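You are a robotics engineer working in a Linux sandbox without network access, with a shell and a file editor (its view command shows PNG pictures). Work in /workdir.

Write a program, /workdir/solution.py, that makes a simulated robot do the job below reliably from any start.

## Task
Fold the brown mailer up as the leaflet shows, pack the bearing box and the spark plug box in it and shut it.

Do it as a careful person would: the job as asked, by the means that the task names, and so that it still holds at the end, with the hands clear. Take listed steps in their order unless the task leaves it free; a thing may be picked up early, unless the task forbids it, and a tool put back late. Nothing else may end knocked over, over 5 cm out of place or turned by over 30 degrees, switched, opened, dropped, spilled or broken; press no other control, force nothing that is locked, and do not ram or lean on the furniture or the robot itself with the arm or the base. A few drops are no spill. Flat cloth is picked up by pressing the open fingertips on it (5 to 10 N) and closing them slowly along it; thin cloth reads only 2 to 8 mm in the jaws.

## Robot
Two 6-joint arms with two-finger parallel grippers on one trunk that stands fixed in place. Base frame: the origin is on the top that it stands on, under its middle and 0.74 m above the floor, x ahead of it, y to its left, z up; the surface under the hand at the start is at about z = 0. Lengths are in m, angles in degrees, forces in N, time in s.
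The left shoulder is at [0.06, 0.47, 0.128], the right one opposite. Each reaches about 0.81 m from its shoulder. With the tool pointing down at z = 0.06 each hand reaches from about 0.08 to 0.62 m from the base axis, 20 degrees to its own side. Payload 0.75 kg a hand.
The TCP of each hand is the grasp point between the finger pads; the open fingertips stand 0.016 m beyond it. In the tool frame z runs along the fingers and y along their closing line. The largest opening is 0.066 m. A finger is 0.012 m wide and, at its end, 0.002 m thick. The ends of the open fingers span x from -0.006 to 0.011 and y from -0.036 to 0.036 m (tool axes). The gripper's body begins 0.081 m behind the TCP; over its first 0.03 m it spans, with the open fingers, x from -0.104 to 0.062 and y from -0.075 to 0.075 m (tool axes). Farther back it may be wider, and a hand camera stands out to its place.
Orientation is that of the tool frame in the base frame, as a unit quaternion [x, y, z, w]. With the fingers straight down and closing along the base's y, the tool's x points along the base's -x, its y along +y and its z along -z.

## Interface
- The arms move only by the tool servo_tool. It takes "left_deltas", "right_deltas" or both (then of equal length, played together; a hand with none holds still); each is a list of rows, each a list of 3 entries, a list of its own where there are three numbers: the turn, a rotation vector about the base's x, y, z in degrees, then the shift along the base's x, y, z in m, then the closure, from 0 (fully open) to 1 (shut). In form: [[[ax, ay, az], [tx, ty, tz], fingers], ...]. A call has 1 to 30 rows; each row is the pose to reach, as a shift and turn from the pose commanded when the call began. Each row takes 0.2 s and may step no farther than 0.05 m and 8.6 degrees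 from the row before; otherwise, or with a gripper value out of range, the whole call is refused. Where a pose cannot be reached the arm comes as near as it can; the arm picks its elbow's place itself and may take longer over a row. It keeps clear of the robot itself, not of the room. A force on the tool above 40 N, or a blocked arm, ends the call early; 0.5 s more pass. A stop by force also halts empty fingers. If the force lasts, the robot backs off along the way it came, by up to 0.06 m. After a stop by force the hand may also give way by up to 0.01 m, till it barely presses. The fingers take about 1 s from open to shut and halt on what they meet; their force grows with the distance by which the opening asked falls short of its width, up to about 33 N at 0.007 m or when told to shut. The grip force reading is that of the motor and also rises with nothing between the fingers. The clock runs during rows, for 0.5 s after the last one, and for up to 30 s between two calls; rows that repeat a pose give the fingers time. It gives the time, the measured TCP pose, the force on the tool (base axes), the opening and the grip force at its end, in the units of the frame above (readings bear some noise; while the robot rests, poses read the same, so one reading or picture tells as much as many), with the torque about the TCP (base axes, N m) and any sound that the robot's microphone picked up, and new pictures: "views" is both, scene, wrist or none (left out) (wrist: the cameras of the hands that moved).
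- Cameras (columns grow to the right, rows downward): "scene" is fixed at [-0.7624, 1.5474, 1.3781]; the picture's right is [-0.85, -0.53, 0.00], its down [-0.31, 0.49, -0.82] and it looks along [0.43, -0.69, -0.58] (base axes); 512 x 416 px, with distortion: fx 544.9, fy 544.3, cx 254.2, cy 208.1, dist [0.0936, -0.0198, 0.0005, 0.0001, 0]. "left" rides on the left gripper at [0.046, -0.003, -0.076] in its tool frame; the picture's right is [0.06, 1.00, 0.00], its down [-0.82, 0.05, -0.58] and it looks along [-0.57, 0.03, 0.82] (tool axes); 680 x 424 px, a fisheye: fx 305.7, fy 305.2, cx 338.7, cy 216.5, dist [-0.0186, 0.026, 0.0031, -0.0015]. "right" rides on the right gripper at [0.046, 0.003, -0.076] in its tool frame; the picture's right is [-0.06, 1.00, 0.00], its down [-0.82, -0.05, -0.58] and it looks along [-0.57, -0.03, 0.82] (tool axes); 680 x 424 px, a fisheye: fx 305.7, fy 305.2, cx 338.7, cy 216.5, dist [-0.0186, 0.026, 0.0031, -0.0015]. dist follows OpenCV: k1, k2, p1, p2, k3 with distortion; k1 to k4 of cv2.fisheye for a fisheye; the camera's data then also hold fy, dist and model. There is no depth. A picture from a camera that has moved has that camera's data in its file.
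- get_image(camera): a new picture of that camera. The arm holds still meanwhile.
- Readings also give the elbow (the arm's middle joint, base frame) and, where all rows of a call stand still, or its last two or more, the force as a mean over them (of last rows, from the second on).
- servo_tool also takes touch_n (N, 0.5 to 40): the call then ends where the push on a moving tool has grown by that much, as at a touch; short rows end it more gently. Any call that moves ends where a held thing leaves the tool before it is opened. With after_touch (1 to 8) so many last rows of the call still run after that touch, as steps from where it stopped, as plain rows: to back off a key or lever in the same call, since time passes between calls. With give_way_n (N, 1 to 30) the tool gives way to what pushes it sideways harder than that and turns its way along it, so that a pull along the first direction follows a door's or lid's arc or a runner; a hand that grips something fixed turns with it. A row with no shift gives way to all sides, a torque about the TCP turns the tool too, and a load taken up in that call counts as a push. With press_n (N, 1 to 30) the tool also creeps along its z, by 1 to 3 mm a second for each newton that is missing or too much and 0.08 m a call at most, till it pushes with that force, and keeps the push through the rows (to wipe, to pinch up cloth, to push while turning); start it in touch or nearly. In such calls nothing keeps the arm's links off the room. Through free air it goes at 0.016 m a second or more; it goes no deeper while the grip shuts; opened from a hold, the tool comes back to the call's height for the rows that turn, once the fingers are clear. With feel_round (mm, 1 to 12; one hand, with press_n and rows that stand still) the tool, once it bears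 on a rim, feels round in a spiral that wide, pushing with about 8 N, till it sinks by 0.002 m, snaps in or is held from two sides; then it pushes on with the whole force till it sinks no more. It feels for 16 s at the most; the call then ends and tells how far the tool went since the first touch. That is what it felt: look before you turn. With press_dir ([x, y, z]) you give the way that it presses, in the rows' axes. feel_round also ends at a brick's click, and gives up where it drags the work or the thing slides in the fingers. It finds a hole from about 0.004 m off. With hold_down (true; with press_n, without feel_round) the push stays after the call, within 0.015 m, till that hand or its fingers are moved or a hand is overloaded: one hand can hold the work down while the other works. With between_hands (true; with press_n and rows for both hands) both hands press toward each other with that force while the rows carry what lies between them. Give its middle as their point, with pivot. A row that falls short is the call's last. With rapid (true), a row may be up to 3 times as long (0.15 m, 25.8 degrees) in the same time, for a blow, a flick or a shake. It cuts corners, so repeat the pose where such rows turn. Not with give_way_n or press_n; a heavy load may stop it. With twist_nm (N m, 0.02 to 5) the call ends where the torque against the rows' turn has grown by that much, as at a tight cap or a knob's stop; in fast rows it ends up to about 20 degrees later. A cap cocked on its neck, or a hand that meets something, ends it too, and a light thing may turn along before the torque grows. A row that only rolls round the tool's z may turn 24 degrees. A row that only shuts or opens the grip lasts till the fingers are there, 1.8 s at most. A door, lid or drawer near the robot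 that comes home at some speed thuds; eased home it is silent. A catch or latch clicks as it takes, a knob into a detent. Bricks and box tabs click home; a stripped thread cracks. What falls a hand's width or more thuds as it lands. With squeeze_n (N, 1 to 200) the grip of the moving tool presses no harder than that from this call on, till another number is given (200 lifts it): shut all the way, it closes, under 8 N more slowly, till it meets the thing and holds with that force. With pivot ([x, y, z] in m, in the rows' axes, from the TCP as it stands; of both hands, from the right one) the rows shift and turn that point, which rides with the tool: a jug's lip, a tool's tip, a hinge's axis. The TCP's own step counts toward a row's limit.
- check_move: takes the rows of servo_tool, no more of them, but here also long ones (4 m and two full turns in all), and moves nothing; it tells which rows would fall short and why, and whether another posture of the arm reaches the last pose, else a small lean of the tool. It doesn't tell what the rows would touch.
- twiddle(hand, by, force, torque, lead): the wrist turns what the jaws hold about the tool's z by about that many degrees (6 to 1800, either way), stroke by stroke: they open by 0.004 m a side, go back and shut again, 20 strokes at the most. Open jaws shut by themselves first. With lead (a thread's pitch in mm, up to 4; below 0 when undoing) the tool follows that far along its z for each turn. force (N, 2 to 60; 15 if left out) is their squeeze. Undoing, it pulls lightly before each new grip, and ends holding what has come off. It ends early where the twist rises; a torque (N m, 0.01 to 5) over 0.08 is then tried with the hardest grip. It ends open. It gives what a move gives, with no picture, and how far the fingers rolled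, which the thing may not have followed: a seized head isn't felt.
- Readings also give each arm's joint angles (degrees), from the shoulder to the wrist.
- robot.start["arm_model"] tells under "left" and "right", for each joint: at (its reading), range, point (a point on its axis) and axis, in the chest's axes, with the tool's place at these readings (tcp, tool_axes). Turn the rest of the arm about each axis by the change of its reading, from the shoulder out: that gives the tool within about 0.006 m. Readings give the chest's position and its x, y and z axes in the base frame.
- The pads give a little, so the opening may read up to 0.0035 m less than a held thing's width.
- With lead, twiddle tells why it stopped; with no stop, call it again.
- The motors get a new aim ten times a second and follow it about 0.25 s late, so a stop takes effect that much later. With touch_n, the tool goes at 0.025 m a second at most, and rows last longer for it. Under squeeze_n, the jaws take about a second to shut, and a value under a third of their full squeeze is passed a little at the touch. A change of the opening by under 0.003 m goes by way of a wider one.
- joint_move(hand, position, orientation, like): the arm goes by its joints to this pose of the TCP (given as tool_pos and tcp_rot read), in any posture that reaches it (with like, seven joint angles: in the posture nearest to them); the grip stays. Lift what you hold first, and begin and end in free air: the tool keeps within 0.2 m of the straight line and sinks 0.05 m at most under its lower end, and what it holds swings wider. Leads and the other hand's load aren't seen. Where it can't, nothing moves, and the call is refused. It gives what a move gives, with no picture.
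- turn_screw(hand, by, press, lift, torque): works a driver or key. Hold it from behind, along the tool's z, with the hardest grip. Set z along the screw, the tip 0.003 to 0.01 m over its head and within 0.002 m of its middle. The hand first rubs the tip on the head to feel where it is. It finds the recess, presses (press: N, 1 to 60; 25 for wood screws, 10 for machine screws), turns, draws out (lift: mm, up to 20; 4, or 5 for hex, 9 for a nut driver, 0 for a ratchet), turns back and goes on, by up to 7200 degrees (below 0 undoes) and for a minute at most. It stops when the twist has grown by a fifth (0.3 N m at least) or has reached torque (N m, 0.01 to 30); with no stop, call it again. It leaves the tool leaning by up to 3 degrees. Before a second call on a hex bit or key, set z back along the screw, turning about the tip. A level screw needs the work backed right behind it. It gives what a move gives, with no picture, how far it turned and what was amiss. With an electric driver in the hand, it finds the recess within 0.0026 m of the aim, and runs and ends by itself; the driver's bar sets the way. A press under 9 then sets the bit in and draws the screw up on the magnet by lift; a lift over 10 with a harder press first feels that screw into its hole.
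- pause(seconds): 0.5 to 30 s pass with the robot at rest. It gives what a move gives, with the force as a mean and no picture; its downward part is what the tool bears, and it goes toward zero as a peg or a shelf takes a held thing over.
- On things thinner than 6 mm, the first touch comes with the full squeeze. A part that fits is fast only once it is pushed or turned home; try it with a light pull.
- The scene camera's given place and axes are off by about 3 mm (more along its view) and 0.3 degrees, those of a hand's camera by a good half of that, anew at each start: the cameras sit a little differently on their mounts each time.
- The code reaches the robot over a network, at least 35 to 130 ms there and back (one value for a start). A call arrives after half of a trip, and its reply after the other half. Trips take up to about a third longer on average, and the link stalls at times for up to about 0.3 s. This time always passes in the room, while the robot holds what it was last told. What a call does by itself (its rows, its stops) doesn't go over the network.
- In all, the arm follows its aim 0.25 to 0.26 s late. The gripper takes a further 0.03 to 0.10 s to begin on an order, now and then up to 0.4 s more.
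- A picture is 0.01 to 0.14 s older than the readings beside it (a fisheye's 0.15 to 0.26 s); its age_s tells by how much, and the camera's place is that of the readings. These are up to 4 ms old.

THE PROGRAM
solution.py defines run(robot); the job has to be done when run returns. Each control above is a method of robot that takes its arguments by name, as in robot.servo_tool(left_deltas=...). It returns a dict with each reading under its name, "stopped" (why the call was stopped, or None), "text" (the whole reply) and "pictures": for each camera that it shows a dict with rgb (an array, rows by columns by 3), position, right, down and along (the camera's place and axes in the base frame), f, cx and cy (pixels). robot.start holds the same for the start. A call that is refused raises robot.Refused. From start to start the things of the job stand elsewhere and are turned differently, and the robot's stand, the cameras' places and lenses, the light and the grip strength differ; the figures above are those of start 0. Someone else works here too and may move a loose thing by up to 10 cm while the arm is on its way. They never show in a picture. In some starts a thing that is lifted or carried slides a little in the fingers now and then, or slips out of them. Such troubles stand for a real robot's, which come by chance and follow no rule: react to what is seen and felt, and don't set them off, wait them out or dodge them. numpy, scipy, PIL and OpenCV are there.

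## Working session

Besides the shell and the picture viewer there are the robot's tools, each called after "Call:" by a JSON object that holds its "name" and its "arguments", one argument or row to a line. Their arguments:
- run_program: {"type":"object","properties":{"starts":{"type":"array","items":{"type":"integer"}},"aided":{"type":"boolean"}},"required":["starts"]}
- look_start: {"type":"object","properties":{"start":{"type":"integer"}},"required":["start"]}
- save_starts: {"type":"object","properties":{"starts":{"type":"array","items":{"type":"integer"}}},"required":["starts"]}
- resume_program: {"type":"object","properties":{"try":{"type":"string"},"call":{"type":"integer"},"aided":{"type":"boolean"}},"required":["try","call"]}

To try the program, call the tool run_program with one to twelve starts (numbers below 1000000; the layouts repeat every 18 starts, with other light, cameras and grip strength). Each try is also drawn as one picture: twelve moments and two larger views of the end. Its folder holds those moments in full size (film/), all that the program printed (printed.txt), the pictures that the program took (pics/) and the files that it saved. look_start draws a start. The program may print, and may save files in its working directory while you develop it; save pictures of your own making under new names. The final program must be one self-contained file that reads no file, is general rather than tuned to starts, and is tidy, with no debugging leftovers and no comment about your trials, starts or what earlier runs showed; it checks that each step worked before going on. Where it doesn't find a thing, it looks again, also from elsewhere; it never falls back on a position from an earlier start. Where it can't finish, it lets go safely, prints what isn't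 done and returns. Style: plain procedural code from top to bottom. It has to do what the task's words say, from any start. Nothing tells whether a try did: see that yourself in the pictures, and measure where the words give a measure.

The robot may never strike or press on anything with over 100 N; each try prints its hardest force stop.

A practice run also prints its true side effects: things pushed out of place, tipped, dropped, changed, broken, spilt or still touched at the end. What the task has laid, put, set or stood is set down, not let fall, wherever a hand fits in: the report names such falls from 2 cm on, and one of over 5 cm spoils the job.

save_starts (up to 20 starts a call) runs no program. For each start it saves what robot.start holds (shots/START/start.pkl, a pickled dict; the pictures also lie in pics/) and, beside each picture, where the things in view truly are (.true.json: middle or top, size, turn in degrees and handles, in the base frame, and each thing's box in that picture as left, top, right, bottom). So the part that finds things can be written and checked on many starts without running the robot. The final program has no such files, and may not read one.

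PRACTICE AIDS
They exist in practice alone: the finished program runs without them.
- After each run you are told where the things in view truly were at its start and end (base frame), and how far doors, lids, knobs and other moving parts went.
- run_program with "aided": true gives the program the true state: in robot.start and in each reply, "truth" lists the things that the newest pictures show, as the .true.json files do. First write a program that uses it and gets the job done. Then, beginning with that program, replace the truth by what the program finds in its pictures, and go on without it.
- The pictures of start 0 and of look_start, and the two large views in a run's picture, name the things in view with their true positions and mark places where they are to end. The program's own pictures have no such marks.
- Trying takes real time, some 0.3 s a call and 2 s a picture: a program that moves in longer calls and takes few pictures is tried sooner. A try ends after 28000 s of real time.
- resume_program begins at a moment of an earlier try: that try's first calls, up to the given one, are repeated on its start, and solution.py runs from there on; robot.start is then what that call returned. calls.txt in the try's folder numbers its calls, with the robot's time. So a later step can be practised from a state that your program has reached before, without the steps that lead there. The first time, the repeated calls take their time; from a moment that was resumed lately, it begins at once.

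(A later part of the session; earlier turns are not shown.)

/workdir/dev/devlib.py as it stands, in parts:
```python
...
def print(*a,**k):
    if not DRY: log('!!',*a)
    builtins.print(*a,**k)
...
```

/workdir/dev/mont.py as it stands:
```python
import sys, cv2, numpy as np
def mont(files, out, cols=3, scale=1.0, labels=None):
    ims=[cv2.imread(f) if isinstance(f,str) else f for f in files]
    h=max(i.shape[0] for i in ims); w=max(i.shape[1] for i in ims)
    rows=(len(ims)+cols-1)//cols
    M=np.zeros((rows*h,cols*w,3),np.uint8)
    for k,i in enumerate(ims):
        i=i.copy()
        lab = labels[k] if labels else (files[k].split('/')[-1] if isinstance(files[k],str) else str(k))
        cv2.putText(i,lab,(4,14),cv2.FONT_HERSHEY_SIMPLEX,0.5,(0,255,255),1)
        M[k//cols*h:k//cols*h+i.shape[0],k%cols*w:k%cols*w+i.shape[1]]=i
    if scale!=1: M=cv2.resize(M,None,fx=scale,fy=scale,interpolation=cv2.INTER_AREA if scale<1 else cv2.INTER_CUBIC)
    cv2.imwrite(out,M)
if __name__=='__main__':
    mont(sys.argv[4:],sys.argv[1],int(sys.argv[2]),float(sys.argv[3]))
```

Call:
{"name": "run_program", "arguments": {
  "starts": [95,87,92],
  "aided": true
}}

```text
start 95: the program ran to its end; ended at 207 s after 91 calls; force stops 0; side effects: none; picture: runs/093_start95/film.png
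truly, at the start (base frame, m): brown mailer middle [0.139, -0.062, 0.002], turned 87.0 degrees; bearing box middle [-0.002, 0.259, 0.009], turned -26.0 degrees; brown mailer inside top [0.135, -0.062, 0.003], turned 87.0 degrees; spark plug box middle [0.313, -0.268, 0.011], turned -79.0 degrees; brown mailer right front ear middle [0.232, 0.048, 0.002], turned to -0.0 degrees (shut 90.0, open 0.0); brown mailer front wall middle [0.227, -0.067, 0.002], turned to 0.0 degrees (shut 90.0, open 0.0); brown mailer right outer wall middle [0.146, 0.063, 0.002], turned to -0.0 degrees (shut 90.0, open 0.0); brown mailer right wall top middle [0.148, 0.097, 0.002], turned to 0.0 degrees (shut 90.0, open 0.0); brown mailer right inner wall middle [0.149, 0.132, 0.002], turned to 0.0 degrees (shut 90.0, open 0.0); brown mailer left front ear middle [0.219, -0.182, 0.002], turned to -0.0 degrees (shut 90.0, open 0.0); brown mailer left outer wall middle [0.132, -0.187, 0.002], turned to -0.0 degrees (shut 90.0, open 0.0); brown mailer back wall middle [0.051, -0.057, 0.002], turned to -0.0 degrees (shut 90.0, open 0.0); brown mailer left wall top middle [0.13, -0.222, 0.002], turned to 0.0 degrees (shut 90.0, open 0.0); brown mailer left inner wall middle [0.128, -0.256, 0.002], turned to 0.0 degrees (shut 90.0, open 0.0); brown mailer left back ear middle [0.046, -0.172, 0.002], turned to 0.0 degrees (shut 90.0, open 0.0); brown mailer lid middle [-0.035, -0.053, 0.002], turned to -0.0 degrees (shut 90.0, open 0.0)
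truly, at the end (base frame, m): brown mailer middle [0.127, -0.013, 0.002], turned -85.0 degrees; bearing box middle [0.246, 0.346, 0.009], turned 90.0 degrees; brown mailer inside top [0.131, -0.013, 0.003], turned -85.0 degrees; spark plug box middle [0.252, -0.345, 0.011], turned -180.0 degrees; brown mailer right wall top middle [0.14, -0.172, 0.002], turned to -0.2 degrees (shut 90.0, open 0.0); brown mailer right inner wall middle [0.143, -0.206, 0.002], turned to 0.2 degrees (shut 90.0, open 0.0); brown mailer left inner wall middle [0.111, 0.181, 0.002], turned to 0.2 degrees (shut 90.0, open 0.0); brown mailer right outer wall middle [0.137, -0.137, 0.002], turned to 0.0 degrees (shut 90.0, open 0.0); brown mailer left wall top middle [0.114, 0.146, 0.002], turned to -0.1 degrees (shut 90.0, open 0.0); brown mailer left outer wall middle [0.117, 0.112, 0.002], turned to 0.0 degrees (shut 90.0, open 0.0); brown mailer left back ear middle [0.204, 0.109, 0.002], turned to 0.2 degrees (shut 90.0, open 0.0); brown mailer right back ear middle [0.223, -0.121, 0.002], turned to 0.3 degrees (shut 90.0, open 0.0); brown mailer right front ear middle [0.05, -0.134, 0.002], turned to 0.1 degrees (shut 90.0, open 0.0); brown mailer left front ear middle [0.031, 0.095, 0.002], turned to 0.2 degrees (shut 90.0, open 0.0); brown mailer left lid wing middle [0.293, 0.106, 0.002], turned to 0.0 degrees (shut 90.0, open 0.0); brown mailer right lid wing middle [0.31, -0.104, 0.002], turned to 0.3 degrees (shut 90.0, open 0.0)
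truly, parts that move: brown mailer right front ear turns from 90 (shut) to 0 (open) degrees: -0 at the start, -0 to 0.1 on the way, 0.1 at the end; brown mailer front wall turns from 90 (shut) to 0 (open) degrees: 0 at the start, 0 to 0.2 on the way, 0.2 at the end; brown mailer right outer wall turns from 90 (shut) to 0 (open) degrees: -0 at the start, -0 to 0.1 on the way, 0 at the end; brown mailer right wall top turns from 90 (shut) to 0 (open) degrees: 0 at the start, -0.4 to 0 on the way, -0.2 at the end; brown mailer right inner wall turns from 90 (shut) to 0 (open) degrees: 0 at the start, 0 to 0.5 on the way, 0.2 at the end; brown mailer left front ear turns from 90 (shut) to 0 (open) degrees: -0 at the start, -0 to 0.2 on the way, 0.2 at the end; brown mailer left outer wall turns from 90 (shut) to 0 (open) degrees: -0 at the start, -0 to 0.1 on the way, 0 at the end; brown mailer back wall turns from 90 (shut) to 0 (open) degrees: -0 at the start, -0 to -0 on the way, -0 at the end

start 87: the program ran to its end; ended at 178 s after 79 calls; force stops 0; side effects: none; picture: runs/093_start87/film.png
truly, at the start (base frame, m): brown mailer middle [0.22, 0.018, 0.002], turned 106.0 degrees; bearing box middle [0.118, 0.352, 0.009], turned -128.0 degrees; brown mailer inside top [0.216, 0.017, 0.003], turned 106.0 degrees; spark plug box middle [0.094, -0.311, 0.011], turned -117.0 degrees; brown mailer left front ear middle [0.335, -0.068, 0.002], turned to -0.0 degrees (shut 90.0, open 0.0); brown mailer left wall top middle [0.264, -0.135, 0.002], turned to 0.0 degrees (shut 90.0, open 0.0); brown mailer left outer wall middle [0.254, -0.102, 0.002], turned to -0.0 degrees (shut 90.0, open 0.0); brown mailer left inner wall middle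 [0.273, -0.168, 0.002], turned to 0.0 degrees (shut 90.0, open 0.0); brown mailer right front ear middle [0.272, 0.153, 0.002], turned to -0.0 degrees (shut 90.0, open 0.0); brown mailer front wall middle [0.304, 0.042, 0.002], turned to 0.0 degrees (shut 90.0, open 0.0); brown mailer left back ear middle [0.168, -0.116, 0.002], turned to 0.0 degrees (shut 90.0, open 0.0); brown mailer right outer wall middle [0.186, 0.139, 0.002], turned to -0.0 degrees (shut 90.0, open 0.0); brown mailer right wall top middle [0.176, 0.172, 0.002], turned to 0.0 degrees (shut 90.0, open 0.0); brown mailer right inner wall middle [0.167, 0.205, 0.002], turned to 0.0 degrees (shut 90.0, open 0.0); brown mailer back wall middle [0.135, -0.006, 0.002], turned to -0.0 degrees (shut 90.0, open 0.0); brown mailer left lid wing middle [0.081, -0.131, 0.002], turned to 0.0 degrees (shut 90.0, open 0.0)
truly, at the end (base frame, m): brown mailer middle [0.121, 0.005, 0.002], turned -91.0 degrees; bearing box middle [0.118, 0.352, 0.009], turned -128.0 degrees; brown mailer inside top [0.125, 0.005, 0.003], turned -91.0 degrees; spark plug box middle [0.245, -0.345, 0.011], turned -180.0 degrees; brown mailer left wall top middle [0.124, 0.165, 0.002], turned to -0.1 degrees (shut 90.0, open 0.0); brown mailer left inner wall middle [0.125, 0.199, 0.002], turned to 0.1 degrees (shut 90.0, open 0.0); brown mailer left outer wall middle [0.124, 0.13, 0.002], turned to 0.0 degrees (shut 90.0, open 0.0); brown mailer right inner wall middle [0.117, -0.189, 0.002], turned to 0.0 degrees (shut 90.0, open 0.0); brown mailer right wall top middle [0.118, -0.154, 0.002], turned to 0.0 degrees (shut 90.0, open 0.0); brown mailer right outer wall middle [0.118, -0.12, 0.002], turned to 0.0 degrees (shut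 90.0, open 0.0); brown mailer left back ear middle [0.21, 0.118, 0.002], turned to 0.3 degrees (shut 90.0, open 0.0); brown mailer right back ear middle [0.205, -0.111, 0.002], turned to 0.2 degrees (shut 90.0, open 0.0); brown mailer left front ear middle [0.037, 0.122, 0.002], turned to 0.1 degrees (shut 90.0, open 0.0); brown mailer right front ear middle [0.032, -0.108, 0.002], turned to 0.5 degrees (shut 90.0, open 0.0); brown mailer left lid wing middle [0.298, 0.107, 0.002], turned to 0.3 degrees (shut 90.0, open 0.0); brown mailer right lid wing middle [0.293, -0.104, 0.002], turned to -0.0 degrees (shut 90.0, open 0.0)
truly, parts that move: brown mailer left front ear turns from 90 (shut) to 0 (open) degrees: -0 at the start, -0 to 0.1 on the way, 0.1 at the end; brown mailer left wall top turns from 90 (shut) to 0 (open) degrees: 0 at the start, -0.4 to 0 on the way, -0.1 at the end; brown mailer left outer wall turns from 90 (shut) to 0 (open) degrees: -0 at the start, -0 to 0.1 on the way, 0 at the end; brown mailer left inner wall turns from 90 (shut) to 0 (open) degrees: 0 at the start, 0 to 0.5 on the way, 0.1 at the end; brown mailer right front ear turns from 90 (shut) to 0 (open) degrees: -0 at the start, -0 to 0.5 on the way, 0.5 at the end; brown mailer front wall turns from 90 (shut) to 0 (open) degrees: 0 at the start, 0 to 0.2 on the way, 0.2 at the end; brown mailer left back ear turns from 90 (shut) to 0 (open) degrees: 0 at the start, -0.1 to 0.3 on the way, 0.3 at the end; brown mailer right outer wall turns from 90 (shut) to 0 (open) degrees: -0 at the start, -0 to 0.1 on the way, 0 at the end

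start 92: the program ran to its end; ended at 185 s after 84 calls; force stops 0; side effects: none; picture: runs/093_start92/film.png
truly, at the start (base frame, m): brown mailer middle [0.179, 0.071, 0.002], turned 113.0 degrees; bearing box middle [0.228, 0.32, 0.009], turned -46.0 degrees; brown mailer inside top [0.175, 0.07, 0.003], turned 113.0 degrees; spark plug box middle [0.179, -0.283, 0.011], turned 137.0 degrees; brown mailer left front ear middle [0.304, -0.001, 0.002], turned to -0.0 degrees (shut 90.0, open 0.0); brown mailer left wall top middle [0.242, -0.076, 0.002], turned to 0.0 degrees (shut 90.0, open 0.0); brown mailer left outer wall middle [0.228, -0.044, 0.002], turned to -0.0 degrees (shut 90.0, open 0.0); brown mailer left inner wall middle [0.255, -0.107, 0.002], turned to 0.0 degrees (shut 90.0, open 0.0); brown mailer front wall middle [0.26, 0.106, 0.002], turned to 0.0 degrees (shut 90.0, open 0.0); brown mailer left back ear middle [0.144, -0.068, 0.002], turned to 0.0 degrees (shut 90.0, open 0.0); brown mailer right front ear middle [0.214, 0.211, 0.002], turned to -0.0 degrees (shut 90.0, open 0.0); brown mailer back wall middle [0.098, 0.037, 0.002], turned to -0.0 degrees (shut 90.0, open 0.0); brown mailer right outer wall middle [0.13, 0.186, 0.002], turned to -0.0 degrees (shut 90.0, open 0.0); brown mailer right wall top middle [0.117, 0.219, 0.002], turned to 0.0 degrees (shut 90.0, open 0.0); brown mailer left lid wing middle [0.059, -0.094, 0.002], turned to 0.0 degrees (shut 90.0, open 0.0); brown mailer right inner wall middle [0.103, 0.25, 0.002], turned to 0.0 degrees (shut 90.0, open 0.0)
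truly, at the end (base frame, m): brown mailer middle [0.128, 0.004, 0.002], turned -91.0 degrees; bearing box middle [0.251, 0.345, 0.009], turned -1.0 degrees; brown mailer inside top [0.132, 0.004, 0.003], turned -91.0 degrees; spark plug box middle [0.244, -0.345, 0.011], turned 0.0 degrees; brown mailer left wall top middle [0.132, 0.164, 0.002], turned to -0.1 degrees (shut 90.0, open 0.0); brown mailer left inner wall middle [0.133, 0.198, 0.002], turned to 0.1 degrees (shut 90.0, open 0.0); brown mailer right inner wall middle [0.124, -0.19, 0.002], turned to 0.2 degrees (shut 90.0, open 0.0); brown mailer right wall top middle [0.125, -0.156, 0.002], turned to -0.1 degrees (shut 90.0, open 0.0); brown mailer left outer wall middle [0.131, 0.129, 0.002], turned to 0.0 degrees (shut 90.0, open 0.0); brown mailer right outer wall middle [0.126, -0.121, 0.002], turned to 0.0 degrees (shut 90.0, open 0.0); brown mailer left back ear middle [0.218, 0.117, 0.002], turned to 0.1 degrees (shut 90.0, open 0.0); brown mailer right back ear middle [0.212, -0.113, 0.002], turned to 0.2 degrees (shut 90.0, open 0.0); brown mailer left front ear middle [0.044, 0.121, 0.002], turned to 0.0 degrees (shut 90.0, open 0.0); brown mailer right front ear middle [0.039, -0.109, 0.002], turned to 0.2 degrees (shut 90.0, open 0.0); brown mailer right lid wing middle [0.301, -0.105, 0.002], turned to -0.0 degrees (shut 90.0, open 0.0); brown mailer left lid wing middle [0.306, 0.105, 0.002], turned to 0.2 degrees (shut 90.0, open 0.0)
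truly, parts that move: brown mailer left front ear turns from 90 (shut) to 0 (open) degrees: -0 at the start, -0.1 to 0.3 on the way, 0 at the end; brown mailer left wall top turns from 90 (shut) to 0 (open) degrees: 0 at the start, -0.3 to 0 on the way, -0.1 at the end; brown mailer left outer wall turns from 90 (shut) to 0 (open) degrees: -0 at the start, -0.1 to 0.1 on the way, 0 at the end; brown mailer left inner wall turns from 90 (shut) to 0 (open) degrees: 0 at the start, 0 to 0.4 on the way, 0.1 at the end; brown mailer front wall turns from 90 (shut) to 0 (open) degrees: 0 at the start, 0 to 0.2 on the way, 0.1 at the end; brown mailer left back ear turns from 90 (shut) to 0 (open) degrees: 0 at the start, 0 to 0.1 on the way, 0.1 at the end; brown mailer right front ear turns from 90 (shut) to 0 (open) degrees: -0 at the start, -0 to 0.2 on the way, 0.2 at the end; brown mailer back wall turns from 90 (shut) to 0 (open) degrees: -0 at the start, -0 to -0 on the way, 0 at the end
```

```bash
cd /workdir && for s in 87 92; do ls runs/092_start$s/pics | grep png | sed -n 16,30p | tr '\n' ' '; echo; done; python3 dev/mont.py view/m.png 3 0.7 runs/092_start95/pics/{026_left,030_left,044_left,047_left}.png $(ls runs/092_start87/pics/*.png | sed -n 18,21p) $(ls runs/092_start92/pics/*.png | sed -n 18,24p); cat > solution.py <<'E'
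def run(robot):
    for k,v in robot.start.items():
        if k not in('pictures','arm_model','truth'): print(k,v)
E
```

```text
024_right.png 039_left.png 040_right.png 042_right.png 045_left.png 046_right.png 048_right.png 064_right.png 077_left.png 078_right.png 089_left.png 090_right.png 101_left.png 102_right.png 112_left.png 
024_left.png 039_left.png 043_right.png 060_left.png 061_right.png 064_right.png 066_right.png 082_right.png 094_left.png 095_right.png 105_left.png 106_right.png 117_left.png 118_right.png 128_left.png 
```

View /workdir/view/m.png

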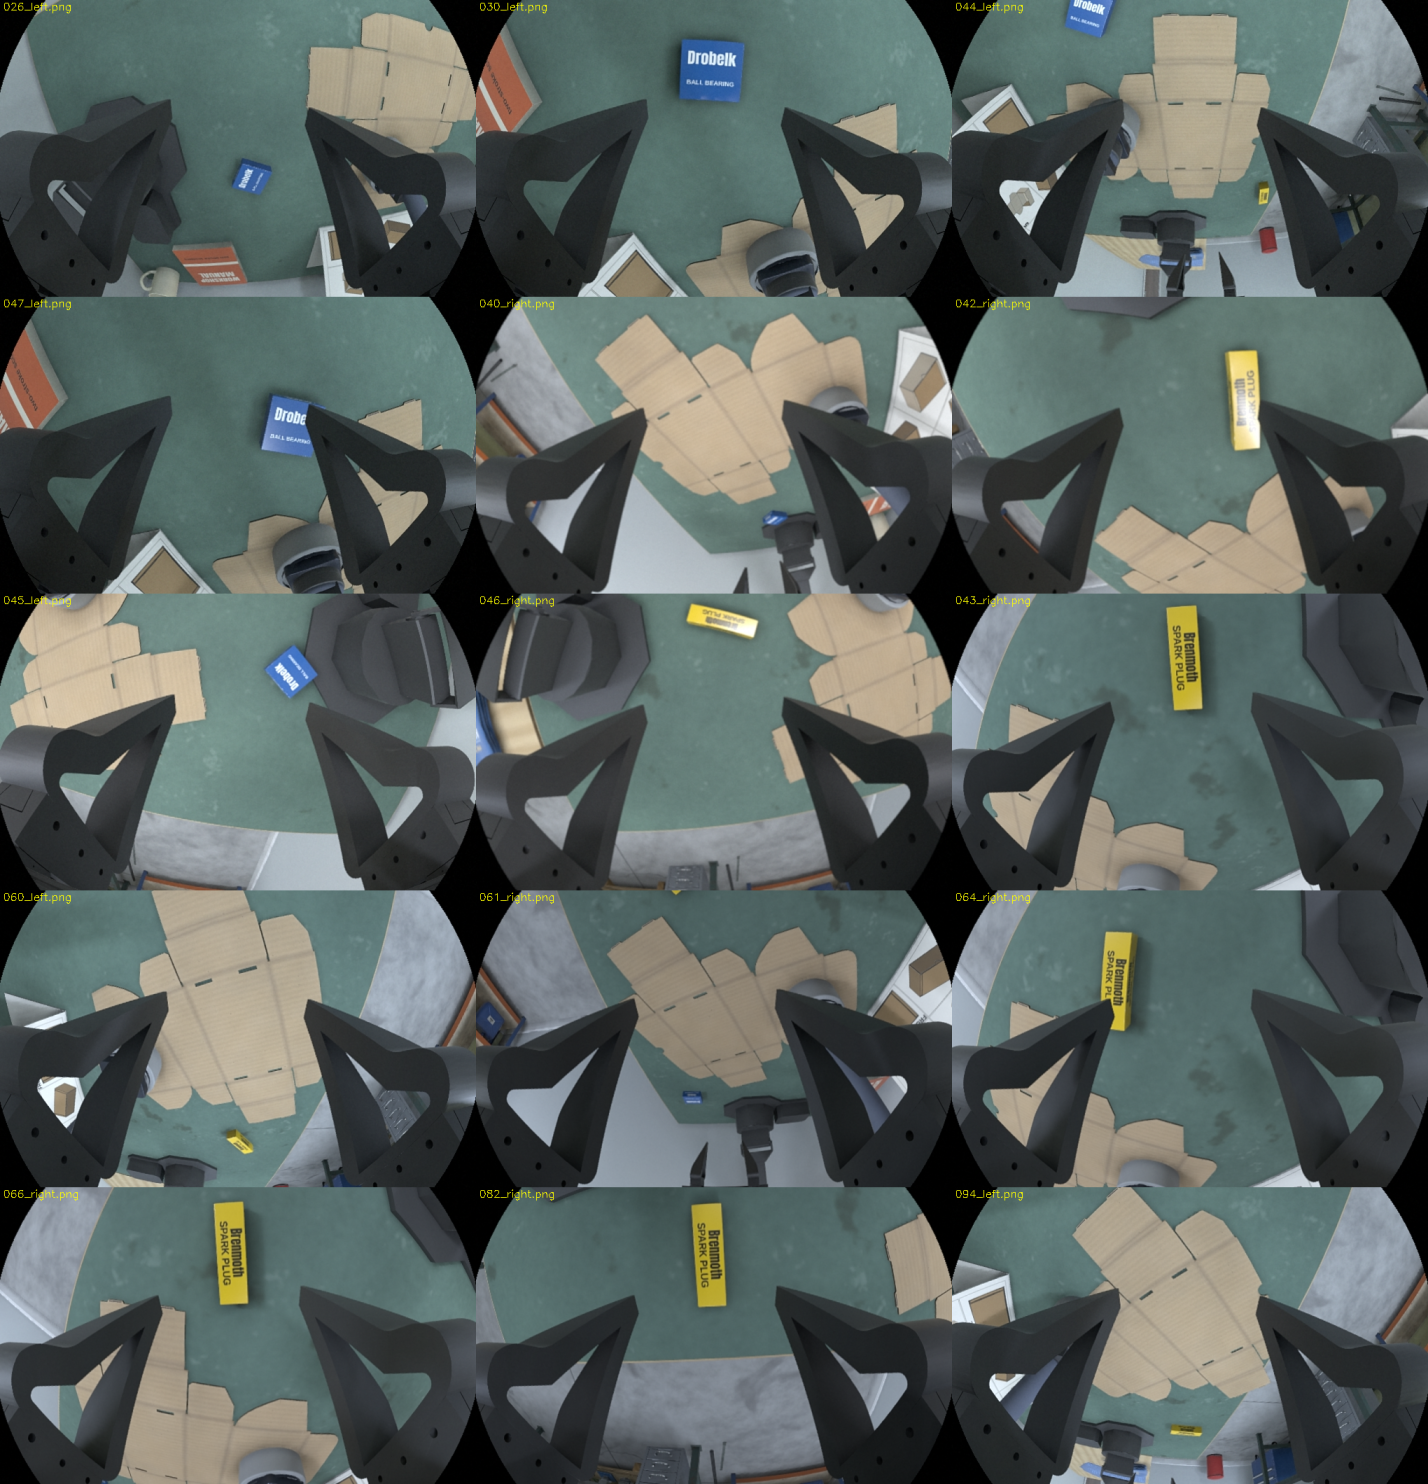

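Call:
{"name": "resume_program", "arguments": {
  "try": "092_start95",
  "call": 72
}}

```text
start 95: the program ran to its end; ended at 142 s after 0 calls; force stops 1, the hardest at 40 N; side effects: mailer left inner is still touched; picture: runs/094_start95/film.png
truly, at the start (base frame, m): brown mailer middle [0.139, -0.062, 0.002], turned 87.0 degrees; bearing box middle [-0.002, 0.259, 0.009], turned -26.0 degrees; brown mailer inside top [0.135, -0.062, 0.003], turned 87.0 degrees; spark plug box middle [0.313, -0.268, 0.011], turned -79.0 degrees; brown mailer right front ear middle [0.232, 0.048, 0.002], turned to -0.0 degrees (shut 90.0, open 0.0); brown mailer front wall middle [0.227, -0.067, 0.002], turned to 0.0 degrees (shut 90.0, open 0.0); brown mailer right outer wall middle [0.146, 0.063, 0.002], turned to -0.0 degrees (shut 90.0, open 0.0); brown mailer right wall top middle [0.148, 0.097, 0.002], turned to 0.0 degrees (shut 90.0, open 0.0); brown mailer right inner wall middle [0.149, 0.132, 0.002], turned to 0.0 degrees (shut 90.0, open 0.0); brown mailer left front ear middle [0.219, -0.182, 0.002], turned to -0.0 degrees (shut 90.0, open 0.0); brown mailer left outer wall middle [0.132, -0.187, 0.002], turned to -0.0 degrees (shut 90.0, open 0.0); brown mailer back wall middle [0.051, -0.057, 0.002], turned to -0.0 degrees (shut 90.0, open 0.0); brown mailer left wall top middle [0.13, -0.222, 0.002], turned to 0.0 degrees (shut 90.0, open 0.0); brown mailer left inner wall middle [0.128, -0.256, 0.002], turned to 0.0 degrees (shut 90.0, open 0.0); brown mailer left back ear middle [0.046, -0.172, 0.002], turned to 0.0 degrees (shut 90.0, open 0.0); brown mailer lid middle [-0.035, -0.053, 0.002], turned to -0.0 degrees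 (shut 90.0, open 0.0)
truly, at the end (base frame, m): brown mailer middle [0.147, -0.053, 0.002], turned 87.0 degrees; bearing box middle [0.244, 0.344, 0.009], turned 91.0 degrees; brown mailer inside top [0.143, -0.053, 0.003], turned 87.0 degrees; spark plug box middle [0.252, -0.345, 0.011], turned -179.0 degrees; brown mailer left inner wall middle [0.137, -0.247, 0.002], turned to 0.1 degrees (shut 90.0, open 0.0); brown mailer right inner wall middle [0.158, 0.141, 0.002], turned to 0.1 degrees (shut 90.0, open 0.0); brown mailer right wall top middle [0.156, 0.107, 0.002], turned to -0.1 degrees (shut 90.0, open 0.0); brown mailer left wall top middle [0.139, -0.212, 0.002], turned to -0.1 degrees (shut 90.0, open 0.0); brown mailer right outer wall middle [0.154, 0.072, 0.002], turned to 0.0 degrees (shut 90.0, open 0.0); brown mailer left outer wall middle [0.14, -0.178, 0.002], turned to 0.0 degrees (shut 90.0, open 0.0); brown mailer right back ear middle [0.067, 0.067, 0.002], turned to 0.0 degrees (shut 90.0, open 0.0); brown mailer left back ear middle [0.054, -0.163, 0.002], turned to 0.0 degrees (shut 90.0, open 0.0); brown mailer left front ear middle [0.228, -0.172, 0.002], turned to 0.0 degrees (shut 90.0, open 0.0); brown mailer right front ear middle [0.24, 0.057, 0.002], turned to 0.0 degrees (shut 90.0, open 0.0); brown mailer left lid wing middle [-0.033, -0.148, 0.002], turned to 0.0 degrees (shut 90.0, open 0.0); brown mailer back wall middle [0.059, -0.048, 0.002], turned to -0.0 degrees (shut 90.0, open 0.0)
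truly, parts that move: brown mailer right front ear turns from 90 (shut) to 0 (open) degrees: -0 at the start, -0 to -0 on the way, 0 at the end; brown mailer front wall turns from 90 (shut) to 0 (open) degrees: 0 at the start, 0 to 0 on the way, 0 at the end; brown mailer right outer wall turns from 90 (shut) to 0 (open) degrees: -0 at the start, -0 to -0 on the way, 0 at the end; brown mailer right wall top turns from 90 (shut) to 0 (open) degrees: 0 at the start, -0.4 to 0 on the way, -0.1 at the end; brown mailer right inner wall turns from 90 (shut) to 0 (open) degrees: 0 at the start, 0 to 0.4 on the way, 0.1 at the end; brown mailer left front ear turns from 90 (shut) to 0 (open) degrees: -0 at the start, -0 to -0 on the way, 0 at the end; brown mailer left outer wall turns from 90 (shut) to 0 (open) degrees: -0 at the start, -0 to -0 on the way, 0 at the end; brown mailer back wall turns from 90 (shut) to 0 (open) degrees: -0 at the start, -0 to -0 on the way, -0 at the end
stopped stopped in row 4 (right hand): the force on the tool passed its limit at 40 N (the readings are from after the stop); the commanded pose is now the measured one
text time: 141.6
left_tool_pos: [0.1525, 0.1319, 0.0209]
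left_tcp_rot: [0.992, -0.08, -0.019, 0.099]
left_contact_force: [-2.4, 10.0, -0.1]
left_wrist_torque: [0.0, 0.02, 0.04]
left_opening: 0.0
left_finger_force: 16.2
left_joint angles: [71.0, 6.9, 0.0, 125.5, 10.5, 38.6, -126.0]
left_elbow: [0.091, 0.38, 0.4191]
right_tool_pos: [0.1328, -0.2327, 0.0193]
right_tcp_rot: [0.99, 0.091, 0.014, -0.108]
right_contact_force: [4.8, 10.2, -0.2]
right_wrist_torque: [0.06, 0.01, -0.03]
right_opening: 0.0
right_finger_force: 0.1
right_joint angles: [69.9, -10.8, 0.0, 147.8, 7.3, 31.2, -126.4]
right_elbow: [0.061, -0.4679, 0.4342]
left joints allow a turn about the tool's z of: [50.0, -300.0]
right joints allow a turn about the tool's z of: [300.0, -50.0]
chest position: [0.0001, -0.0, 0.1281]
chest axes: [[1.0, 0.0, 0.0], [0.0, 1.0, 0.0], [0.0, 0.0, 1.0]]
stops so far: 1, the hardest at 40 N
stopped in row 4 (right hand): the force on the tool passed its limit at 40 N (the readings are from after the stop); the commanded pose is now the measured one
time 141.6
left_tool_pos [0.1525, 0.1319, 0.0209]
left_tcp_rot [0.992, -0.08, -0.019, 0.099]
left_contact_force [-2.4, 10.0, -0.1]
left_wrist_torque [0.0, 0.02, 0.04]
left_opening 0.0
left_finger_force 16.2
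left_joint angles [71.0, 6.9, 0.0, 125.5, 10.5, 38.6, -126.0]
left_elbow [0.091, 0.38, 0.4191]
right_tool_pos [0.1328, -0.2327, 0.0193]
right_tcp_rot [0.99, 0.091, 0.014, -0.108]
right_contact_force [4.8, 10.2, -0.2]
right_wrist_torque [0.06, 0.01, -0.03]
right_opening 0.0
right_finger_force 0.1
right_joint angles [69.9, -10.8, 0.0, 147.8, 7.3, 31.2, -126.4]
right_elbow [0.061, -0.4679, 0.4342]
left joints allow a turn about the tool's z of [50.0, -300.0]
right joints allow a turn about the tool's z of [300.0, -50.0]
chest position [0.0001, -0.0, 0.1281]
chest axes [[1.0, 0.0, 0.0], [0.0, 1.0, 0.0], [0.0, 0.0, 1.0]]
stops so far 1, the hardest at 40 N
stopped in row 4 (right hand) the force on the tool passed its limit at 40 N (the readings are from after the stop); the commanded pose is now the measured one
```

```bash
cd /workdir && cat src/*.py > solution.py && cmp solution.py old/solution_092.py && cmp solution.py runs/092_start84/solution.py && echo restored
```

```text
restored
```

Call:
{"name": "run_program", "arguments": {
  "starts": [1014,2031,3040,4013,5022,6011,7002,8029,9038,10047,11056,12065]
}}

```text
start 1014: the program ran to its end; ended at 1448 s after 560 calls; force stops 0; side effects: none; picture: runs/095_start1014/film.png
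truly, at the start (base frame, m): brown mailer middle [0.172, -0.004, 0.002], turned 59.0 degrees; bearing box middle [0.088, 0.333, 0.009], turned -26.0 degrees; brown mailer inside top [0.168, -0.002, 0.003], turned 59.0 degrees; spark plug box middle [0.18, -0.264, 0.011], turned 101.0 degrees; brown mailer right inner wall middle [0.27, 0.163, 0.002], turned to 0.0 degrees (shut 90.0, open 0.0); brown mailer right wall top middle [0.253, 0.134, 0.002], turned to 0.0 degrees (shut 90.0, open 0.0); brown mailer front wall middle [0.247, -0.048, 0.002], turned to 0.0 degrees (shut 90.0, open 0.0); brown mailer right front ear middle [0.305, 0.051, 0.002], turned to -0.0 degrees (shut 90.0, open 0.0); brown mailer right outer wall middle [0.235, 0.104, 0.002], turned to -0.0 degrees (shut 90.0, open 0.0); brown mailer left front ear middle [0.188, -0.147, 0.002], turned to -0.0 degrees (shut 90.0, open 0.0); brown mailer right back ear middle [0.156, 0.139, 0.002], turned to 0.0 degrees (shut 90.0, open 0.0); brown mailer left outer wall middle [0.108, -0.111, 0.002], turned to -0.0 degrees (shut 90.0, open 0.0); brown mailer left wall top middle [0.09, -0.141, 0.002], turned to 0.0 degrees (shut 90.0, open 0.0); brown mailer right lid wing middle [0.075, 0.176, 0.002], turned to 0.0 degrees (shut 90.0, open 0.0); brown mailer back wall middle [0.096, 0.041, 0.002], turned to -0.0 degrees (shut 90.0, open 0.0); brown mailer left inner wall middle [0.073, -0.171, 0.002], turned to 0.0 degrees (shut 90.0, open 0.0)
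truly, at the end (base frame, m): brown mailer left wall top middle [0.246, 0.099, 0.065], turned to 82.4 degrees (shut 90.0, open 0.0); brown mailer right wall top middle [0.249, -0.081, 0.065], turned to 82.7 degrees (shut 90.0, open 0.0); brown mailer left outer wall middle [0.246, 0.102, 0.033], turned to 89.6 degrees (shut 90.0, open 0.0); brown mailer left lid wing middle [0.247, 0.089, 0.039], turned to 94.1 degrees (shut 90.0, open 0.0); brown mailer left inner wall middle [0.246, 0.095, 0.034], turned to 96.9 degrees (shut 90.0, open 0.0); brown mailer right outer wall middle [0.249, -0.085, 0.033], turned to 89.6 degrees (shut 90.0, open 0.0); brown mailer right lid wing middle [0.25, -0.071, 0.039], turned to 93.9 degrees (shut 90.0, open 0.0); brown mailer right inner wall middle [0.249, -0.077, 0.034], turned to 96.6 degrees (shut 90.0, open 0.0); brown mailer lid middle [0.248, 0.009, 0.062], turned to 91.2 degrees (shut 90.0, open 0.0); brown mailer front wall middle [0.191, 0.008, 0.033], turned to 89.0 degrees (shut 90.0, open 0.0); brown mailer tuck flap middle [0.194, 0.008, 0.032], turned to 88.4 degrees (shut 90.0, open 0.0); brown mailer back wall middle [0.304, 0.01, 0.033], turned to 91.1 degrees (shut 90.0, open 0.0)
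truly, parts that move: brown mailer right inner wall turns from 90 (shut) to 0 (open) degrees: 0 at the start, 0 to 109.3 on the way, 96.6 at the end; brown mailer right wall top turns from 90 (shut) to 0 (open) degrees: 0 at the start, -0.6 to 97.9 on the way, 82.7 at the end; brown mailer front wall turns from 90 (shut) to 0 (open) degrees: 0 at the start, 0 to 145.7 on the way, 89 at the end; brown mailer right front ear turns from 90 (shut) to 0 (open) degrees: -0 at the start, -25.7 to 151.7 on the way, 89.5 at the end; brown mailer right outer wall turns from 90 (shut) to 0 (open) degrees: -0 at the start, -0.1 to 90.4 on the way, 89.6 at the end; brown mailer left front ear turns from 90 (shut) to 0 (open) degrees: -0 at the start, -25.7 to 151.8 on the way, 89.5 at the end; brown mailer right back ear turns from 90 (shut) to 0 (open) degrees: 0 at the start, -20.5 to 150.2 on the way, 89.5 at the end; brown mailer left outer wall turns from 90 (shut) to 0 (open) degrees: -0 at the start, -0.3 to 90.5 on the way, 89.6 at the end
The mailer is folded, packed and shut.

start 2031: the program ran to its end; ended at 1516 s after 581 calls; force stops 1, the hardest at 40 N; side effects: none; picture: runs/095_start2031/film.png
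truly, at the start (base frame, m): brown mailer middle [0.22, 0.018, 0.002], turned 106.0 degrees; bearing box middle [0.118, 0.352, 0.009], turned -128.0 degrees; brown mailer inside top [0.216, 0.017, 0.003], turned 106.0 degrees; spark plug box middle [0.094, -0.311, 0.011], turned -117.0 degrees; brown mailer right front ear middle [0.272, 0.153, 0.002], turned to -0.0 degrees (shut 90.0, open 0.0); brown mailer left front ear middle [0.335, -0.068, 0.002], turned to -0.0 degrees (shut 90.0, open 0.0); brown mailer left wall top middle [0.264, -0.135, 0.002], turned to 0.0 degrees (shut 90.0, open 0.0); brown mailer left outer wall middle [0.254, -0.102, 0.002], turned to -0.0 degrees (shut 90.0, open 0.0); brown mailer left inner wall middle [0.273, -0.168, 0.002], turned to 0.0 degrees (shut 90.0, open 0.0); brown mailer front wall middle [0.304, 0.042, 0.002], turned to 0.0 degrees (shut 90.0, open 0.0); brown mailer right outer wall middle [0.186, 0.139, 0.002], turned to -0.0 degrees (shut 90.0, open 0.0); brown mailer right wall top middle [0.176, 0.172, 0.002], turned to 0.0 degrees (shut 90.0, open 0.0); brown mailer left back ear middle [0.168, -0.116, 0.002], turned to 0.0 degrees (shut 90.0, open 0.0); brown mailer right inner wall middle [0.167, 0.205, 0.002], turned to 0.0 degrees (shut 90.0, open 0.0); brown mailer back wall middle [0.135, -0.006, 0.002], turned to -0.0 degrees (shut 90.0, open 0.0); brown mailer right back ear middle [0.105, 0.105, 0.002], turned to 0.0 degrees (shut 90.0, open 0.0)
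truly, at the end (base frame, m): brown mailer left wall top middle [0.226, 0.096, 0.065], turned to 81.3 degrees (shut 90.0, open 0.0); brown mailer right wall top middle [0.228, -0.084, 0.065], turned to 84.3 degrees (shut 90.0, open 0.0); brown mailer left outer wall middle [0.226, 0.1, 0.033], turned to 89.6 degrees (shut 90.0, open 0.0); brown mailer left lid wing middle [0.228, 0.088, 0.039], turned to 90.6 degrees (shut 90.0, open 0.0); brown mailer left inner wall middle [0.226, 0.092, 0.035], turned to 98.0 degrees (shut 90.0, open 0.0); brown mailer right outer wall middle [0.228, -0.087, 0.033], turned to 89.6 degrees (shut 90.0, open 0.0); brown mailer right lid wing middle [0.229, -0.075, 0.039], turned to 92.9 degrees (shut 90.0, open 0.0); brown mailer right inner wall middle [0.228, -0.08, 0.034], turned to 95.0 degrees (shut 90.0, open 0.0); brown mailer lid middle [0.228, 0.006, 0.062], turned to 91.4 degrees (shut 90.0, open 0.0); brown mailer front wall middle [0.17, 0.006, 0.033], turned to 89.1 degrees (shut 90.0, open 0.0); brown mailer tuck flap middle [0.174, 0.006, 0.032], turned to 88.1 degrees (shut 90.0, open 0.0); brown mailer back wall middle [0.283, 0.007, 0.033], turned to 90.9 degrees (shut 90.0, open 0.0); mailer leaflet middle [-0.23, 0.062, 0.133], turned 96.0 degrees
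truly, parts that move: brown mailer right front ear turns from 90 (shut) to 0 (open) degrees: -0 at the start, -24.5 to 151.7 on the way, 89.5 at the end; brown mailer left front ear turns from 90 (shut) to 0 (open) degrees: -0 at the start, -24.5 to 151.7 on the way, 89.5 at the end; brown mailer left wall top turns from 90 (shut) to 0 (open) degrees: 0 at the start, -0.6 to 98 on the way, 81.3 at the end; brown mailer left outer wall turns from 90 (shut) to 0 (open) degrees: -0 at the start, -0.1 to 90.5 on the way, 89.6 at the end; brown mailer left inner wall turns from 90 (shut) to 0 (open) degrees: 0 at the start, 0 to 102.9 on the way, 98 at the end; brown mailer front wall turns from 90 (shut) to 0 (open) degrees: 0 at the start, 0 to 145.3 on the way, 89.1 at the end; brown mailer right outer wall turns from 90 (shut) to 0 (open) degrees: -0 at the start, -0.2 to 90.5 on the way, 89.6 at the end; brown mailer right wall top turns from 90 (shut) to 0 (open) degrees: 0 at the start, -0.4 to 98.1 on the way, 84.3 at the end
shut the lid: stopped in row 13 (left hand): the force on the tool passed its limit at 40 N (the readings are from after the stop); the commanded pose is now the measured one
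The mailer is folded, packed and shut.

start 3040: the program ran to its end; ended at 1420 s after 530 calls; force stops 0; side effects: none; picture: runs/095_start3040/film.png
truly, at the start (base frame, m): brown mailer middle [0.153, 0.102, 0.002], turned 79.0 degrees; bearing box middle [0.245, 0.348, 0.009], turned -15.0 degrees; brown mailer inside top [0.149, 0.103, 0.003], turned 79.0 degrees; spark plug box middle [0.095, -0.255, 0.011], turned -93.0 degrees; brown mailer right inner wall middle [0.19, 0.293, 0.002], turned to 0.0 degrees (shut 90.0, open 0.0); brown mailer right wall top middle [0.184, 0.259, 0.002], turned to 0.0 degrees (shut 90.0, open 0.0); brown mailer right front ear middle [0.26, 0.199, 0.002], turned to -0.0 degrees (shut 90.0, open 0.0); brown mailer right outer wall middle [0.177, 0.225, 0.002], turned to -0.0 degrees (shut 90.0, open 0.0)
truly, at the end (base frame, m): brown mailer right wall top middle [0.257, -0.081, 0.065], turned to 81.5 degrees (shut 90.0, open 0.0); brown mailer left wall top middle [0.261, 0.099, 0.065], turned to 83.1 degrees (shut 90.0, open 0.0); brown mailer right outer wall middle [0.257, -0.084, 0.033], turned to 89.6 degrees (shut 90.0, open 0.0); brown mailer left outer wall middle [0.262, 0.103, 0.033], turned to 89.6 degrees (shut 90.0, open 0.0); brown mailer left lid wing middle [0.262, 0.09, 0.039], turned to 93.7 degrees (shut 90.0, open 0.0); brown mailer right lid wing middle [0.258, -0.071, 0.039], turned to 94.4 degrees (shut 90.0, open 0.0); brown mailer right inner wall middle [0.257, -0.077, 0.035], turned to 97.7 degrees (shut 90.0, open 0.0); brown mailer left inner wall middle [0.261, 0.096, 0.034], turned to 96.2 degrees (shut 90.0, open 0.0); brown mailer lid middle [0.26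, 0.009, 0.062], turned to 91.4 degrees (shut 90.0, open 0.0); brown mailer front wall middle [0.202, 0.011, 0.033], turned to 89.1 degrees (shut 90.0, open 0.0); brown mailer tuck flap middle [0.205, 0.011, 0.032], turned to 88.2 degrees (shut 90.0, open 0.0); brown mailer back wall middle [0.315, 0.008, 0.033], turned to 90.9 degrees (shut 90.0, open 0.0)
truly, parts that move: brown mailer right inner wall turns from 90 (shut) to 0 (open) degrees: 0 at the start, 0 to 103.4 on the way, 97.7 at the end; brown mailer right wall top turns from 90 (shut) to 0 (open) degrees: 0 at the start, -0.4 to 98.2 on the way, 81.5 at the end; brown mailer right front ear turns from 90 (shut) to 0 (open) degrees: -0 at the start, -27.9 to 152.2 on the way, 89.5 at the end; brown mailer right outer wall turns from 90 (shut) to 0 (open) degrees: -0 at the start, -0.1 to 90.5 on the way, 89.6 at the end; brown mailer right back ear turns from 90 (shut) to 0 (open) degrees: 0 at the start, -22.8 to 150.2 on the way, 89.5 at the end; brown mailer left inner wall turns from 90 (shut) to 0 (open) degrees: 0 at the start, 0 to 99.5 on the way, 96.2 at the end; brown mailer back wall turns from 90 (shut) to 0 (open) degrees: -0 at the start, -0 to 146 on the way, 90.9 at the end; brown mailer left wall top turns from 90 (shut) to 0 (open) degrees: 0 at the start, -0.3 to 98 on the way, 83.1 at the end
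The mailer is folded, packed and shut.

start 4013: the program ran to its end; ended at 1401 s after 522 calls; force stops 0; side effects: none; picture: runs/095_start4013/film.png
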